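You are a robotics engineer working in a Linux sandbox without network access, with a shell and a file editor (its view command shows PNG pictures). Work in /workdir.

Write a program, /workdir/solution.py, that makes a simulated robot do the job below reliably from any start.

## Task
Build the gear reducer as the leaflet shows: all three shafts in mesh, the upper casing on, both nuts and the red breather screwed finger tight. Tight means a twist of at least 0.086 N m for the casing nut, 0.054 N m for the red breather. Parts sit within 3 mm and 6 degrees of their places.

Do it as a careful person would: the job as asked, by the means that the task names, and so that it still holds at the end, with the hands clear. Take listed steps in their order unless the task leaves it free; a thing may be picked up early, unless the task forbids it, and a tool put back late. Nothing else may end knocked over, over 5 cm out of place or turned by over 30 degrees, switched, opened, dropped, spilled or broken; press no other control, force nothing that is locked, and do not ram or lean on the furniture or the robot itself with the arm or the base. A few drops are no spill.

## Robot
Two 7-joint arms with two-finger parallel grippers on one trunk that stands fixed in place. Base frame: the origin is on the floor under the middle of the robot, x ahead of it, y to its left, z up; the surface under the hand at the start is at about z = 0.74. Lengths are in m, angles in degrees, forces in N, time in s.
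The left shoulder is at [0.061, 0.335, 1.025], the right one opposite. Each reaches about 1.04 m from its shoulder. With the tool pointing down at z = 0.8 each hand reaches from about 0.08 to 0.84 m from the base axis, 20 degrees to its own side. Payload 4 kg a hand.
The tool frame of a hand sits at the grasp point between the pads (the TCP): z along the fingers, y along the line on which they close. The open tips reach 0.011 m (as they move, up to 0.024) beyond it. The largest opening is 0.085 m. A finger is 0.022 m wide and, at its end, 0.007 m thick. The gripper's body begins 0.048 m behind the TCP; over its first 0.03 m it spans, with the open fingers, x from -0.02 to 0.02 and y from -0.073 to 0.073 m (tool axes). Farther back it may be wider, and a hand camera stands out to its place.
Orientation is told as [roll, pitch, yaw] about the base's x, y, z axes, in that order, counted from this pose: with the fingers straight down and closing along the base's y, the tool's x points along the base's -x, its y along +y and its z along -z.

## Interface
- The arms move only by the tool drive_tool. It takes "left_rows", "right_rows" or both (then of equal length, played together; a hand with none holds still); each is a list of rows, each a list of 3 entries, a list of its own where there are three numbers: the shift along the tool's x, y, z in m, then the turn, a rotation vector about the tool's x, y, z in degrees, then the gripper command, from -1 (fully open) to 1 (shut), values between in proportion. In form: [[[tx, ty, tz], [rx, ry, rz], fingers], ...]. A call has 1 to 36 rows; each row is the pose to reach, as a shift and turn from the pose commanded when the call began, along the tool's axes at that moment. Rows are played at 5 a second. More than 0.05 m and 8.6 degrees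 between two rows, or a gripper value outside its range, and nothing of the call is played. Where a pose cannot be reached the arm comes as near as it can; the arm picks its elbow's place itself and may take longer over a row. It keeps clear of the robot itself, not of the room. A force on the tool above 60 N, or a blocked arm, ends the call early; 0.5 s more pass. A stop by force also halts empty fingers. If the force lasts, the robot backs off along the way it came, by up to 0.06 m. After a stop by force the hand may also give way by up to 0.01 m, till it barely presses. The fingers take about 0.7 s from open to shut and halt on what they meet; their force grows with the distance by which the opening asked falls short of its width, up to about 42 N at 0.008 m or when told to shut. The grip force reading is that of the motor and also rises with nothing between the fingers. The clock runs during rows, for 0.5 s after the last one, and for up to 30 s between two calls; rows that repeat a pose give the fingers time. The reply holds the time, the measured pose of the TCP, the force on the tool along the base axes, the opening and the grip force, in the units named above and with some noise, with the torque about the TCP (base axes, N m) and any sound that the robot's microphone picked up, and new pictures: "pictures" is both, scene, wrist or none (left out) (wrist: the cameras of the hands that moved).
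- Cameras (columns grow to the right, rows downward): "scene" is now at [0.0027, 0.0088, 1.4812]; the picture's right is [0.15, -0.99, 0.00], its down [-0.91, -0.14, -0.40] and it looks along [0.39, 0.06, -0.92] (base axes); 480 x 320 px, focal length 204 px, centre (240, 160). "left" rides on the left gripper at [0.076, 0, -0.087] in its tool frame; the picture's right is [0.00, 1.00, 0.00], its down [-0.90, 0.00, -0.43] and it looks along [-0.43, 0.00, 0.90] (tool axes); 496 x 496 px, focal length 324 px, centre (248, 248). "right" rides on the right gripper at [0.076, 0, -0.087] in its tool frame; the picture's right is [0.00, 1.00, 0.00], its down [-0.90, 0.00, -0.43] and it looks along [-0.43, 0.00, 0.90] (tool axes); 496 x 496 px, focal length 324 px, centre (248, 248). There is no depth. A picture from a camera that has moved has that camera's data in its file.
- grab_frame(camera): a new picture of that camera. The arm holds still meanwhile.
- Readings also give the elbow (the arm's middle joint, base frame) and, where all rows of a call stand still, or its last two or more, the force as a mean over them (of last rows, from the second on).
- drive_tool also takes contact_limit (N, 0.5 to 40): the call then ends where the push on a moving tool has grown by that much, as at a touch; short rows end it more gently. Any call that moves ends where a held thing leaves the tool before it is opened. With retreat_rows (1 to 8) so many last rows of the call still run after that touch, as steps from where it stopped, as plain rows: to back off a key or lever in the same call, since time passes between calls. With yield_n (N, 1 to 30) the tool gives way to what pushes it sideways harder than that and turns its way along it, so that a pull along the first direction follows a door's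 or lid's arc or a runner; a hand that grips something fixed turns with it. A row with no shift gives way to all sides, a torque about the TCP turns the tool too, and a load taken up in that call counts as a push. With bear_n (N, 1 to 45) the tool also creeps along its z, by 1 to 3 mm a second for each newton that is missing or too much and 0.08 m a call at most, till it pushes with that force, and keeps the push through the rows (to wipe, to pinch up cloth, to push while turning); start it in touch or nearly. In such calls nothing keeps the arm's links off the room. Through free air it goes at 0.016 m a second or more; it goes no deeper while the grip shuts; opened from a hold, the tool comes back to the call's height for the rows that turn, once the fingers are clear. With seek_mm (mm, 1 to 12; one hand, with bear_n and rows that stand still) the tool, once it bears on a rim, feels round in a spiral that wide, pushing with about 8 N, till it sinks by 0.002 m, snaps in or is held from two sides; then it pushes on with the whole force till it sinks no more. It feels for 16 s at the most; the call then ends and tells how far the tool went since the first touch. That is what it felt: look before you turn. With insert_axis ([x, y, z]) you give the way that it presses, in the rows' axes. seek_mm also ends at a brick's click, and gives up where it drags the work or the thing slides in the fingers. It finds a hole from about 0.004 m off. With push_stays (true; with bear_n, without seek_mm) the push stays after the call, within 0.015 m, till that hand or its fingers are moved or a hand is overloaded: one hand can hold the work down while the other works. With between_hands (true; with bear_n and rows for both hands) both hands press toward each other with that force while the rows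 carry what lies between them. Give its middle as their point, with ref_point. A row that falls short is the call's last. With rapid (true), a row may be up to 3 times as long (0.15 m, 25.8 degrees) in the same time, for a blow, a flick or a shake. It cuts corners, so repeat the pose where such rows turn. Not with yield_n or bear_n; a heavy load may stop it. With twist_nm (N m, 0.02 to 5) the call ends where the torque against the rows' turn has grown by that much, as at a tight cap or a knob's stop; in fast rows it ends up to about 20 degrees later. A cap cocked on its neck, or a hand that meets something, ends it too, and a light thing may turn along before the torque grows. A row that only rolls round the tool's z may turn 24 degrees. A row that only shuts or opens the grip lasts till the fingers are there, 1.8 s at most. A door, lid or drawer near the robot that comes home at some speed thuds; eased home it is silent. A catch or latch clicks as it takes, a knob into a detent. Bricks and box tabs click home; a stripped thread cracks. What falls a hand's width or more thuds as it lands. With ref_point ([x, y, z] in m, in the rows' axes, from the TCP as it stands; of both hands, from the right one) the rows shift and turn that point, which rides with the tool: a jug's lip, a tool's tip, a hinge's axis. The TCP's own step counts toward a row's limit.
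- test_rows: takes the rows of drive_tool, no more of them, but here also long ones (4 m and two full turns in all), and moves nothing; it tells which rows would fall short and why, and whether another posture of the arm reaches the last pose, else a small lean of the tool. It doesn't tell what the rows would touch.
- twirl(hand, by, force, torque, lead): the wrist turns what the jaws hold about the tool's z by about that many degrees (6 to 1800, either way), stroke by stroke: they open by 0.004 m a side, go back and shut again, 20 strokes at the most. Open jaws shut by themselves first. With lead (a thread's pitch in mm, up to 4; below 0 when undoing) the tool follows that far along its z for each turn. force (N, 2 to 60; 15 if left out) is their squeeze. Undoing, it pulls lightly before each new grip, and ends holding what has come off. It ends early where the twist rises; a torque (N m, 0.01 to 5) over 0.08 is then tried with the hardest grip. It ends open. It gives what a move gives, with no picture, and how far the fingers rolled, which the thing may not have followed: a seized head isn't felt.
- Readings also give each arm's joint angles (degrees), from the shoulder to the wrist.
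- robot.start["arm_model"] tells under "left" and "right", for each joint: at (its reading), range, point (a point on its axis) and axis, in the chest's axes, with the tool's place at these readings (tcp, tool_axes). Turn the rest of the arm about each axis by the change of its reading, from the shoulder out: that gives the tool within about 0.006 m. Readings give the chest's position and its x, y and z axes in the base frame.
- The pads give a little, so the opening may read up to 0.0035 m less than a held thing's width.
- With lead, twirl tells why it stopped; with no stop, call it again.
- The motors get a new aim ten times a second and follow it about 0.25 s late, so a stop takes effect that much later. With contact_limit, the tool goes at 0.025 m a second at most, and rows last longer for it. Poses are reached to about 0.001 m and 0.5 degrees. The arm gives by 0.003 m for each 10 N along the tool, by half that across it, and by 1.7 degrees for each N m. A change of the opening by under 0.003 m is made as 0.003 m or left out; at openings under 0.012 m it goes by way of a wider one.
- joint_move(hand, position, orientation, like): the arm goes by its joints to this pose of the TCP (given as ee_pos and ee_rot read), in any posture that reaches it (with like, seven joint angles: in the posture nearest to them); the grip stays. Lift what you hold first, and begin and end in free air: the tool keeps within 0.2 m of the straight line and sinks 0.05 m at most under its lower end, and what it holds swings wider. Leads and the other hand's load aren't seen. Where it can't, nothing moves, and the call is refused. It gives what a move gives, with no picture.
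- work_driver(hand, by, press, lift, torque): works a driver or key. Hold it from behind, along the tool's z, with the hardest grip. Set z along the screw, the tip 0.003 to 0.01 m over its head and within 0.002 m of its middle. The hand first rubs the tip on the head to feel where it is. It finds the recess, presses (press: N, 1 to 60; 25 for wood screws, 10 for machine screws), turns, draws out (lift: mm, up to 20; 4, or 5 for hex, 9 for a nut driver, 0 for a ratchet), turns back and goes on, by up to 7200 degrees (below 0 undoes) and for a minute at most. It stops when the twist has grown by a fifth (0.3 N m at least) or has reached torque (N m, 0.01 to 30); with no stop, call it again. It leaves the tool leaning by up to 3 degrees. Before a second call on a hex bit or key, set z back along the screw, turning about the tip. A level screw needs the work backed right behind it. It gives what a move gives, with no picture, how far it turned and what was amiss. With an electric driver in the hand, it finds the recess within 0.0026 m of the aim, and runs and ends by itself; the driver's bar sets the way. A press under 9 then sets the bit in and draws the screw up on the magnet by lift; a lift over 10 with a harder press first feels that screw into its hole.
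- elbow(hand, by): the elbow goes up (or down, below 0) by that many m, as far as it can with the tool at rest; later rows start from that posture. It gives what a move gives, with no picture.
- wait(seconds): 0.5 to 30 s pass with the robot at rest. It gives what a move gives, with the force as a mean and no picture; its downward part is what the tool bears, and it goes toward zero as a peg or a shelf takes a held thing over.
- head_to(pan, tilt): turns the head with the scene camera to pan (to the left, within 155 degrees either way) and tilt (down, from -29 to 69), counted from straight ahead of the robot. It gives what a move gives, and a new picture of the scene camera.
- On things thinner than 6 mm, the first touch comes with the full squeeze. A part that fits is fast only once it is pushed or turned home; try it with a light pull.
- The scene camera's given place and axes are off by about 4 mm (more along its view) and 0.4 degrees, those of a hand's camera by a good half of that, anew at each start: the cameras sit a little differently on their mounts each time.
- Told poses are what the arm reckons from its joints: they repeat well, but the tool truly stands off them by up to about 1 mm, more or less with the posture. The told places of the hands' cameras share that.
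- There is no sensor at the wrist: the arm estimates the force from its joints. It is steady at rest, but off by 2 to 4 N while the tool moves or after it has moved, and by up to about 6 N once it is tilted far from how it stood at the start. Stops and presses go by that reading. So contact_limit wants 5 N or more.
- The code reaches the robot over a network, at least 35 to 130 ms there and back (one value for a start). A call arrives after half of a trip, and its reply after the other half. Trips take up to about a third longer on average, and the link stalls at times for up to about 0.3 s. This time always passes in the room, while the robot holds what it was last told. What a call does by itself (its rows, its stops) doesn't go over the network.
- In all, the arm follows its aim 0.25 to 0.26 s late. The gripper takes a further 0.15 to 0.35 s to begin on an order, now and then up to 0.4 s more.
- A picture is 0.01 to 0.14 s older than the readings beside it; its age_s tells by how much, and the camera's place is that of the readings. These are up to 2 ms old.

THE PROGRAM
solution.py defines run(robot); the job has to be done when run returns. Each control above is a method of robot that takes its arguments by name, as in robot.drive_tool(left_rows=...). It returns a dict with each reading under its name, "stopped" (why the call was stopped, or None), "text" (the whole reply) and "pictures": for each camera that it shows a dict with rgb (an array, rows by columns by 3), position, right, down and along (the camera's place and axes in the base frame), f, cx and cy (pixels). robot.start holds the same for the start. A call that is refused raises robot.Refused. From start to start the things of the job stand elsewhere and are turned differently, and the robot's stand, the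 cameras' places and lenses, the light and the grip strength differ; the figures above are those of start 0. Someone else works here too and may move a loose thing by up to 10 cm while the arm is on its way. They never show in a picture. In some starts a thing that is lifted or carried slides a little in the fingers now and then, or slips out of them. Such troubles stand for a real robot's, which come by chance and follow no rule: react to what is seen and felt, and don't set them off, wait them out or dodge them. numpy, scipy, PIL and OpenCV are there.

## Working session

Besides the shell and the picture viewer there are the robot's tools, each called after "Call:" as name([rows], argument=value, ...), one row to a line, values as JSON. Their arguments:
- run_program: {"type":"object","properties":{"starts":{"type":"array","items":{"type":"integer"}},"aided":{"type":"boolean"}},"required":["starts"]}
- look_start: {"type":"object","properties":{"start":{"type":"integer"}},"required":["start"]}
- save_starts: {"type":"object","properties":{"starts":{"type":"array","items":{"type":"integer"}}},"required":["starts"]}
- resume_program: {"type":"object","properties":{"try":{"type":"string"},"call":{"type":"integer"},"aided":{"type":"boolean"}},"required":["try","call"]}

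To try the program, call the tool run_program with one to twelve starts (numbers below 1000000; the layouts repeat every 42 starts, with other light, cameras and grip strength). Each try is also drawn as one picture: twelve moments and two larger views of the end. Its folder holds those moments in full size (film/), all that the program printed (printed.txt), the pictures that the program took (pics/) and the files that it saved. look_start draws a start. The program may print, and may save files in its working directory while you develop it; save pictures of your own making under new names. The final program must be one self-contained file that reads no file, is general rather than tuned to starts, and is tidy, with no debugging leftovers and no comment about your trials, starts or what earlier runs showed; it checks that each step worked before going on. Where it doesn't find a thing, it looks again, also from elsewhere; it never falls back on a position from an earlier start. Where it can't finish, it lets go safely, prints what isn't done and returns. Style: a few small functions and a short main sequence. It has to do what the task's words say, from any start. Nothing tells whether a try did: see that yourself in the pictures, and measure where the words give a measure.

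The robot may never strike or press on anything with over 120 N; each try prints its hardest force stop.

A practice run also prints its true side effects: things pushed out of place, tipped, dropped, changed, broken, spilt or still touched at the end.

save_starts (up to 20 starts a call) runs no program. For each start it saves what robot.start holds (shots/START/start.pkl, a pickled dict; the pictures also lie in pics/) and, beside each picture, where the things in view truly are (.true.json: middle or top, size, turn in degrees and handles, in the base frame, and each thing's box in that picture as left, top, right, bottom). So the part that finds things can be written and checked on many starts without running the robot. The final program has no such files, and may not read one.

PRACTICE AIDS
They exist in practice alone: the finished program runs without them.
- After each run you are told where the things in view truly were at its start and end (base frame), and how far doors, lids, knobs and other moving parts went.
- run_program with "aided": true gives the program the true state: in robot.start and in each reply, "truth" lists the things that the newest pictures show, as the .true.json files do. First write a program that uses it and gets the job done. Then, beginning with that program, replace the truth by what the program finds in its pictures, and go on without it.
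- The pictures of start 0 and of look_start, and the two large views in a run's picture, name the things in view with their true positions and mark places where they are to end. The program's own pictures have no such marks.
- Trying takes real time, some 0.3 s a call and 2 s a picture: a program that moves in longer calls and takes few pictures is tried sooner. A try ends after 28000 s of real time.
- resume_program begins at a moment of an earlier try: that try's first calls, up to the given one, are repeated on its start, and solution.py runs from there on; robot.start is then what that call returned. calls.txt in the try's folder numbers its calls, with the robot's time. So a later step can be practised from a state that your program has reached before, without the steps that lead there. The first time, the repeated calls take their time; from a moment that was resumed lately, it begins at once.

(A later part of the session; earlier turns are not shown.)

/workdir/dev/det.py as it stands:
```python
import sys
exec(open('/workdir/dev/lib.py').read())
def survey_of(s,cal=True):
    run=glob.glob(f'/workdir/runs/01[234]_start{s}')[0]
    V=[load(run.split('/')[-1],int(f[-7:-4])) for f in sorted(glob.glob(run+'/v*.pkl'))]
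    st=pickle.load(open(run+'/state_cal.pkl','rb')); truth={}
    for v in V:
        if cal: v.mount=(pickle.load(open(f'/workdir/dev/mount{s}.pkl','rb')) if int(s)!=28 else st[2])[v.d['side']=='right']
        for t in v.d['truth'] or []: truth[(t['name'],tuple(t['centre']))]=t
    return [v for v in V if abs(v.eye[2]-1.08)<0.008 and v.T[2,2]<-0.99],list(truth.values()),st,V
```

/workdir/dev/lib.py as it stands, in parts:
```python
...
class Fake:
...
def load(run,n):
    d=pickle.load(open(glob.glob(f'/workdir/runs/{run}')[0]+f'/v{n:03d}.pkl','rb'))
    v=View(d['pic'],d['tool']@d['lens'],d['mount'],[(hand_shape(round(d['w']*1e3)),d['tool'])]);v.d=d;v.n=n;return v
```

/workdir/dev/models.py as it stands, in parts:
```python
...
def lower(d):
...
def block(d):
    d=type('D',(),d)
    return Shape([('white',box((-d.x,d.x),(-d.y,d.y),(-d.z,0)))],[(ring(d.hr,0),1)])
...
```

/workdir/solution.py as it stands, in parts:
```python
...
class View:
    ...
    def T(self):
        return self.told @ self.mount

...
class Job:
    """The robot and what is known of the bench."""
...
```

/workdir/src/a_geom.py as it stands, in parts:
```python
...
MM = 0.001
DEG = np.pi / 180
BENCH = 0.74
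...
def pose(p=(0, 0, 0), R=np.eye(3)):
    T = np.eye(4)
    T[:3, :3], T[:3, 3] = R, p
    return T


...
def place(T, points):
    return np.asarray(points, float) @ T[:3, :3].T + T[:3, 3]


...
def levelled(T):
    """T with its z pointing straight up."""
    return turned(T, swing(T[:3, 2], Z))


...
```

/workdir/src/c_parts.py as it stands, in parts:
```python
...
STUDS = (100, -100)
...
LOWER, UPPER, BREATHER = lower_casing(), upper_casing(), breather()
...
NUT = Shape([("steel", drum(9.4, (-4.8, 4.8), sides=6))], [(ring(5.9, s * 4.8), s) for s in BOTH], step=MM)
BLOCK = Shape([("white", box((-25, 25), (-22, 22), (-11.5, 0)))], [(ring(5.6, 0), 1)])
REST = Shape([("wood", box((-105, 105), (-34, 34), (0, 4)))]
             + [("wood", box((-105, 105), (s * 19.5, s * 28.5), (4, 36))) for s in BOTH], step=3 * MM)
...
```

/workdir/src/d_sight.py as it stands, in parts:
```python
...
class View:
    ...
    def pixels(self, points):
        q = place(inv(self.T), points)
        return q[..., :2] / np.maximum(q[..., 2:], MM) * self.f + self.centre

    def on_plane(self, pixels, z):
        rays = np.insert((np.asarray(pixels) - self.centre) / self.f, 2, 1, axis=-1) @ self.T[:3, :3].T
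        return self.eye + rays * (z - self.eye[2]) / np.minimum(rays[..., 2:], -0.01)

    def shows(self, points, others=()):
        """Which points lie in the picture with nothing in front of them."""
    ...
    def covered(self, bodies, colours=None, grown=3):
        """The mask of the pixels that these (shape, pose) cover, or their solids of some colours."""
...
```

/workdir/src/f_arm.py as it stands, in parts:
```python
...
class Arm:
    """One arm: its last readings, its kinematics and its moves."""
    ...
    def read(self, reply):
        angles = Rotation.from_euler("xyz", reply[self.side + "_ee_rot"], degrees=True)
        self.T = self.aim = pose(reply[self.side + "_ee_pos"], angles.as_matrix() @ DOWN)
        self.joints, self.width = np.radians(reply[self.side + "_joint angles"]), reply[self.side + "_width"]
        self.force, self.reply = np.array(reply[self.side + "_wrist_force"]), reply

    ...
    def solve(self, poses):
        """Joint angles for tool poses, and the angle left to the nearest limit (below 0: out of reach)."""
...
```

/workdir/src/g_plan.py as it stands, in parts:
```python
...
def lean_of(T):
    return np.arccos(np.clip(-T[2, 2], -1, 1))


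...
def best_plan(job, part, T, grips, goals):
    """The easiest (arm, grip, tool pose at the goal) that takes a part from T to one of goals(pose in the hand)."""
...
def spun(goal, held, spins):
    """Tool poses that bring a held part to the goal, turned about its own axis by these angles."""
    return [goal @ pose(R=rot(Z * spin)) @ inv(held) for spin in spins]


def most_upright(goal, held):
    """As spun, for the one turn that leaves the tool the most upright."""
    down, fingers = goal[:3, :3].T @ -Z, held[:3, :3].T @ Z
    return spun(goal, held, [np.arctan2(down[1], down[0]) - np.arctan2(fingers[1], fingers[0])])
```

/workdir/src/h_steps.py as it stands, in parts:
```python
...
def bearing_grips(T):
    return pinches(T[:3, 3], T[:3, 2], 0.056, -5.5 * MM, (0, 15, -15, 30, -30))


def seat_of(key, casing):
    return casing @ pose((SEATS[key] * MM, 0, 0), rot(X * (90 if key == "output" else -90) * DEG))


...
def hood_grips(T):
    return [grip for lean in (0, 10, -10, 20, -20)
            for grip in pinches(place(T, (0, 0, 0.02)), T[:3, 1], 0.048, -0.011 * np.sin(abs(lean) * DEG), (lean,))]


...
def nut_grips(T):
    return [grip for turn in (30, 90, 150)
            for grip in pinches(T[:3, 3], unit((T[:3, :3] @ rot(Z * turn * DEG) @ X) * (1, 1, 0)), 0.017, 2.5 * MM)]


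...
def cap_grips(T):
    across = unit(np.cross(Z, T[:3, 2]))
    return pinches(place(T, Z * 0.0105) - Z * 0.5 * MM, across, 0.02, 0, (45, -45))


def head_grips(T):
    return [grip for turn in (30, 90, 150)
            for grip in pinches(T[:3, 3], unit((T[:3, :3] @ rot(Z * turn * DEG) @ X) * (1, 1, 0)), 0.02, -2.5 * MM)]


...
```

```bash
cd /workdir && cat > dev/w1.py <<'E'
exec(open('/workdir/dev/det.py').read())
GT=pickle.load(open('/workdir/dev/gt.pkl','rb'))
for s in (0,1,6,27,29,14,28):
    V,truth,st,_=survey_of(s);g=dict(GT[s]);out=[]
    for name,pt in(('plug block',(0.015,0.012,0)),('leaflet',(0.0,-0.09,0.017))):
        for v in V:
            p=place(g[name],np.array([pt]))
            if v.shows(p)[0]:
                u=v.pixels(p)[0].round().astype(int)
                logs=np.log(cv2.GaussianBlur(v.rgb.astype(np.float32),(0,0),1.0)+8);spots=v.on_plane(np.dstack(np.meshgrid(*map(np.arange,v.size))),BENCH)
                b=(abs(spots[...,0]-0.47)<0.22)&(abs(spots[...,1])<0.58)&~v.covered(v.blockers);L=logs[u[1],u[0]]-np.median(logs[b],0)
                out.append(f'{name[:4]} {v.rgb[u[1],u[0]]} g{L[1]-(L[0]+L[2])/2:.2f} r{L[0]-L[2]:.2f} v{L.mean():.2f}')
    print(s,*out[:2],*out[-1:],sep=' | ')
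E
python3 dev/w1.py
cat > dev/p1.py <<'E'
exec(open('/workdir/dev/det.py').read())
GT=pickle.load(open('/workdir/dev/gt.pkl','rb'))
def job_of(s):
    job=Job(Fake(s));G=list(GT[s])
    for p in job.parts:
        k=next(k for k,(n,T) in enumerate(G) if n==p.name);p.T=G.pop(k)[1]
        if p.shape in(NUT,BLOCK,REST,UPPER):p.T=levelled(p.T)
    job.parts=[p for p in job.parts]
    return job
def show(n,r): return f'{n}:'+(f'{r[0].side[0]}{lean_of(r[1].T)/DEG:.0f}' if r else 'NONE')
if __name__=='__main__':
  for s in GT:
    job=job_of(s);o=[];t0=time.time()
    for key,p in job.shafts.items():
        o.append(show(key,best_plan(job,p,p.T,bearing_grips(p.T),lambda held:most_upright(seat_of(key,job.lower.T),held))));p.T=seat_of(key,job.lower.T)
    p=job.upper;o.append(show('upper',best_plan(job,p,p.T,hood_grips(p.T),lambda held:spun(job.lower.T,held,[0]))));p.T=job.lower.T
    for p,x in zip(job.nuts,STUDS):
        goal=job.lower.T@pose((x*MM,0,.036));o.append(show('nut',best_plan(job,p,p.T,nut_grips(p.T),lambda held:spun(goal,held,np.arange(12)*30*DEG))));p.T=job.lower.T@pose((x*MM,0,.027))
    p=job.breather;o.append(show('breather',best_plan(job,p,p.T,cap_grips(p.T),lambda held:spun(job.block.T,held,np.arange(24)*15*DEG))))
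    p.T=job.block.T;goal=job.lower.T@pose((.014,0,.055));o.append(show('head',best_plan(job,p,p.T,head_grips(p.T),lambda held:spun(goal,held,np.arange(12)*30*DEG))))
    print(s,*o,f'{time.time()-t0:.1f}s')
E
python3 dev/p1.py
```

```text
0 | plug [255 255 255] g-0.08 r0.06 v0.45 | plug [255 255 255] g-0.08 r0.06 v0.43 | leaf [225 229 214] g-0.05 r0.10 v0.37
1 | plug [189 182 166] g-0.06 r0.12 v0.37 | plug [255 255 241] g-0.05 r0.05 v0.52 | plug [255 246 229] g-0.05 r0.10 v0.52
6 | plug [255 249 238] g-0.05 r0.09 v0.36 | plug [247 241 243] g-0.07 r0.03 v0.44 | plug [255 255 255] g-0.05 r0.01 v0.42
27 | plug [246 250 254] g-0.06 r0.01 v0.46 | plug [233 237 245] g-0.06 r-0.01 v0.45 | leaf [196 190 183] g-0.07 r0.10 v0.27
29 | plug [252 253 246] g-0.06 r0.02 v0.47 | plug [253 253 254] g-0.07 r0.00 v0.41 | leaf [190 187 175] g-0.06 r0.09 v0.27
14 | plug [237 233 230] g-0.09 r0.05 v0.47 | plug [255 254 255] g-0.08 r0.02 v0.43 | leaf [208 207 191] g-0.06 r0.10 v0.33
28 | plug [243 240 225] g-0.05 r0.11 v0.53 | plug [251 248 234] g-0.05 r0.10 v0.52 | leaf [173 171 158] g-0.05 r0.10 v0.32
0 output:l25 counter:l3 pinion:l1 upper:r0 nut:r0 nut:r0 breather:r45 head:r0 0.7s
1 output:NONE counter:r15 pinion:l1 upper:r0 nut:r0 nut:r0 breather:r45 head:r0 0.6s
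2 output:r25 counter:l0 pinion:l1 upper:r0 nut:r0 nut:r0 breather:r45 head:r0 0.6s
3 output:l29 counter:r1 pinion:l1 upper:l0 nut:r0 nut:NONE breather:NONE head:r0 1.0s
4 output:r29 counter:l1 pinion:l0 upper:r0 nut:r0 nut:r0 breather:NONE head:r0 0.7s
5 output:r25 counter:r0 pinion:l1 upper:r0 nut:NONE nut:r0 breather:NONE head:r0 0.8s
6 output:l25 counter:l0 pinion:l1 upper:r0 nut:r0 nut:NONE breather:NONE head:r0 0.8s
7 output:l25 counter:l1 pinion:l1 upper:r0 nut:l0 nut:r0 breather:l45 head:r0 0.6s
8 output:l25 counter:l2 pinion:l2 upper:r0 nut:l0 nut:r0 breather:NONE head:r0 0.6s
9 output:r25 counter:l0 pinion:l0 upper:r0 nut:r0 nut:r0 breather:r45 head:r0 0.6s
10 output:l28 counter:l0 pinion:l1 upper:r0 nut:l0 nut:r0 breather:r45 head:r0 0.6s
11 output:l25 counter:l0 pinion:l0 upper:r0 nut:NONE nut:r0 breather:NONE head:r0 0.7s
12 output:r39 counter:NONE pinion:l0 upper:r0 nut:r0 nut:r0 breather:NONE head:r0 0.8s
13 output:r25 counter:l0 pinion:l4 upper:r0 nut:l0 nut:l0 breather:r45 head:r0 0.6s
14 output:r25 counter:l0 pinion:l1 upper:r0 nut:l0 nut:l0 breather:l45 head:r0 0.6s
15 output:l25 counter:l0 pinion:l1 upper:r0 nut:r0 nut:r0 breather:NONE head:r0 0.6s
16 output:r28 counter:l0 pinion:l0 upper:r0 nut:r0 nut:r0 breather:r45 head:r0 0.7s
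18 output:l29 counter:l2 pinion:l2 upper:r0 nut:r0 nut:l0 breather:r45 head:r0 0.6s
19 output:l25 counter:l2 pinion:l2 upper:r0 nut:r0 nut:NONE breather:NONE head:r0 0.8s
20 output:r25 counter:r0 pinion:l1 upper:r0 nut:l0 nut:r0 breather:NONE head:r0 0.7s
21 output:l25 counter:r1 pinion:l0 upper:r0 nut:r0 nut:r0 breather:r45 head:r0 0.6s
22 output:l29 counter:r0 pinion:l2 upper:r0 nut:r0 nut:r0 breather:r45 head:r0 0.7s
23 output:r27 counter:l2 pinion:l1 upper:r0 nut:l0 nut:r0 breather:r45 head:r0 0.6s
24 output:l11 counter:l0 pinion:l2 upper:r0 nut:l0 nut:l0 breather:NONE head:r0 0.9s
25 output:l25 counter:NONE pinion:l2 upper:l0 nut:l0 nut:l0 breather:l45 head:r0 0.9s
26 output:l25 counter:l1 pinion:l1 upper:r0 nut:r0 nut:l0 breather:r45 head:r0 0.7s
27 output:l25 counter:r1 pinion:l1 upper:r0 nut:r0 nut:r0 breather:NONE head:r0 0.6s
28 output:l10 counter:l0 pinion:l1 upper:r0 nut:r0 nut:r0 breather:NONE head:r0 0.7s
29 output:l25 counter:l1 pinion:l2 upper:r0 nut:r0 nut:l0 breather:l45 head:r0 0.6s
```

```bash
cd /workdir && cat > dev/q1.py <<'E'
exec(open('/workdir/dev/lib.py').read())
np.set_printoptions(suppress=True,linewidth=200)
for side in('left','right'):
    Q=[x for f in sorted(glob.glob('/workdir/runs/01[234]_start*/q.pkl')) if '28' not in f for x in pickle.load(open(f,'rb'))[6:] if x[0]==side]
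    q=np.degrees([x[2] for x in Q]);print(side,len(q));print(np.percentile(q,[0,5,50,95,100],axis=0).round())
    a=Arm(Fake(0),side)
    for P in ([0,45,-45,85,30,80,0],[0,45,0,85,0,80,0]):
        POSTURE=np.radians(P);j,r=a.solve([x[1] for x in Q[::5]]);d=np.degrees(j)-q[::5];print(P,'rms',np.sqrt((d**2).mean(0)).round(),'max',abs(d).max(0).round(),(r<0).sum())
E
python3 dev/q1.py; grep -v "^#" runs/011_start0/log.txt | cut -c1-210 | sed -n 8,24p
```

```text
left 622
[[-83.  12. -72.  16. -34.  35. -61.]
 [-60.  15. -51.  30. -23.  42. -42.]
 [  8.  38. -12.  79.  -4.  74. 105.]
 [ 55.  64.  19. 112.  34.  99. 141.]
 [ 71.  70.  35. 119.  56. 106. 153.]]
[0, 45, -45, 85, 30, 80, 0] rms [19.  7. 38.  1. 28.  6. 19.] max [44. 14. 72.  2. 55. 19. 43.] 0
[0, 45, 0, 85, 0, 80, 0] rms [11.  3. 19.  0. 11.  2.  9.] max [46. 14. 61.  1. 34. 10. 30.] 0
right 670
[[-83.  10. -72.  20. -39.  35. -59.]
 [-71.  14. -60.  37. -28.  42. -43.]
 [ -0.  39. -20.  79.   1.  70.  93.]
 [ 53.  63.  20. 116.  38.  96. 139.]
 [ 82.  70.  52. 117.  57. 105. 155.]]
[0, 45, -45, 85, 30, 80, 0] rms [22.  9. 39.  1. 28.  6. 22.] max [70. 23. 98.  2. 77. 20. 60.] 0
[0, 45, 0, 85, 0, 80, 0] rms [16.  5. 27.  1. 17.  3. 14.] max [53. 17. 76.  2. 50. 14. 40.] 0
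474.1 r p[401.9, -387.0, 835.3] r[0.1, 0.0, 16.9] F[-2.2, 0.5, 0.5] M[-0.12, -0.33, -0.05] w84.9 g0.0 q[-44.0, 34.0, -48.0, 121.0, 38.0, 42.0, 168.0]   KEYS {'right_mean force': [-1.9, 0.15, 0.48], 'left_mean f
474.9 r p[401.9, -387.1, 835.4] r[0.1, 0.0, 16.9] F[-2.1, 0.5, 0.4] M[-0.12, -0.32, -0.06] w84.9 g0.1 q[-44.0, 34.0, -48.0, 121.0, 38.0, 42.0, 168.0]   KEYS {'right_mean force': [-2.14, 0.53, 0.49], 'left_mean 
476.1 r p[344.0, -404.3, 811.8] r[0.1, -0.1, 16.8] F[0.8, -0.1, 0.1] M[-0.27, 0.02, 0.0] w84.9 g0.0 q[-53.0, 35.0, -52.0, 132.0, 50.0, 36.0, 160.0]   KEYS {"right joints allow a turn about the tool's z of": [36
476.9 r p[344.2, -404.0, 811.6] r[0.1, 0.0, 16.8] F[0.8, 0.0, 0.0] M[-0.28, 0.01, 0.0] w84.9 g0.0 q[-53.0, 35.0, -52.0, 132.0, 50.0, 36.0, 160.0]   KEYS {'right_mean force': [0.84, 0.03, 0.01], 'left_mean force
478.6 r p[345.4, -404.6, 786.2] r[0.2, 0.0, 19.3] F[0.2, 0.0, 1.9] M[-0.2, 0.02, 0.06] w28.8 g0.1 q[-48.0, 38.0, -46.0, 133.0, 57.0, 32.0, 156.0]   KEYS {"right joints allow a turn about the tool's z of": [360.
480.3 r p[345.7, -403.8, 765.8] r[0.2, 0.1, 19.3] F[-0.6, 0.1, 1.6] M[-0.1, -0.31, 0.19] w28.8 g0.1 q[-45.0, 40.0, -41.0, 134.0, 62.0, 29.0, 151.0]   KEYS {"right joints allow a turn about the tool's z of": [36
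482.1 r p[345.7, -404.9, 766.1] r[-0.3, 0.1, 19.3] F[-0.5, 0.8, 1.2] M[-0.23, -0.31, 0.17] w17.3 g41.8 q[-44.0, 40.0, -41.0, 134.0, 63.0, 29.0, 150.0]   KEYS {'right_mean force': [-0.49, 0.71, 1.25], 'left_mean
483.2 r p[346.2, -404.9, 786.2] r[-0.3, 0.1, 19.3] F[-1.4, 2.2, 0.5] M[-0.36, -0.4, 0.29] w17.3 g42.0 q[-48.0, 38.0, -46.0, 133.0, 57.0, 32.0, 155.0]   KEYS {"right joints allow a turn about the tool's z of": [
484.0 r p[346.2, -404.9, 786.1] r[-0.3, 0.1, 19.3] F[-1.4, 2.3, 0.5] M[-0.36, -0.4, 0.29] w17.3 g42.0 q[-48.0, 38.0, -46.0, 133.0, 57.0, 32.0, 155.0]   KEYS {'right_mean force': [-1.44, 2.25, 0.47], 'left_mean 
488.6 r p[481.2, 41.4, 871.6] r[0.1, -0.1, -60.2] F[0.3, 0.0, 1.1] M[-0.08, 0.06, 0.05] w17.3 g41.8 q[24.0, 48.0, -35.0, 75.0, 28.0, 65.0, 59.0]   KEYS {"right joints allow a turn about the tool's z of": [290.0
489.4 r p[481.2, 41.3, 871.6] r[0.1, -0.1, -60.2] F[0.3, 0.0, 1.1] M[-0.09, 0.05, 0.05] w17.3 g41.4 q[24.0, 48.0, -35.0, 75.0, 28.0, 65.0, 59.0]   KEYS {'right_mean force': [0.28, -0.02, 1.15], 'left_mean force
491.2 r p[479.7, 41.8, 854.1] r[0.1, -0.1, -60.7] F[-1.0, 1.7, 1.0] M[-0.34, -0.22, 0.22] w17.3 g42.0 q[24.0, 49.0, -34.0, 76.0, 28.0, 63.0, 58.0]   KEYS {"right joints allow a turn about the tool's z of": [290
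493.5 r p[480.2, 41.9, 850.3] r[0.1, -0.1, -60.7] F[-1.9, 1.5, 1.5] M[-0.31, -0.37, 0.23] w17.3 g41.8 q[24.0, 49.0, -34.0, 77.0, 29.0, 63.0, 58.0] stopped in row 9 (right hand): the force on the tool changed by
494.3 r p[480.2, 41.9, 850.3] r[0.1, -0.1, -60.7] F[-2.0, 1.4, 1.3] M[-0.3, -0.37, 0.22] w17.3 g41.9 q[24.0, 49.0, -34.0, 77.0, 29.0, 63.0, 58.0]   KEYS {'right_mean force': [-1.88, 1.46, 1.3], 'left_mean force
498.9 r p[479.7, 42.6, 849.7] r[0.0, -0.2, 149.3] F[-1.1, -2.6, 3.5] M[0.01, -0.33, 0.11] w16.8 g42.4 q[44.0, 44.0, 4.0, 78.0, -4.0, 58.0, -69.0]   KEYS {"right joints allow a turn about the tool's z of": [140.
499.7 r p[479.7, 42.6, 849.7] r[0.0, -0.2, 149.3] F[-1.2, -2.8, 3.9] M[0.01, -0.33, 0.11] w16.8 g41.8 q[44.0, 44.0, 4.0, 78.0, -4.0, 58.0, -69.0]   KEYS {'right_mean force': [-1.16, -2.76, 3.94], 'left_mean for
558.1 r p[479.5, 42.9, 846.3] r[0.1, -1.0, 149.4] F[-1.7, 1.4, 1.6] M[-0.27, -0.48, 0.12] w26.0 g0.0 q[45.0, 45.0, 7.0, 77.0, -7.0, 58.0, -67.0]  fingers rolled: 720.0 strokes: 6 KEYS {'fingers rolled': 720.0, 
```

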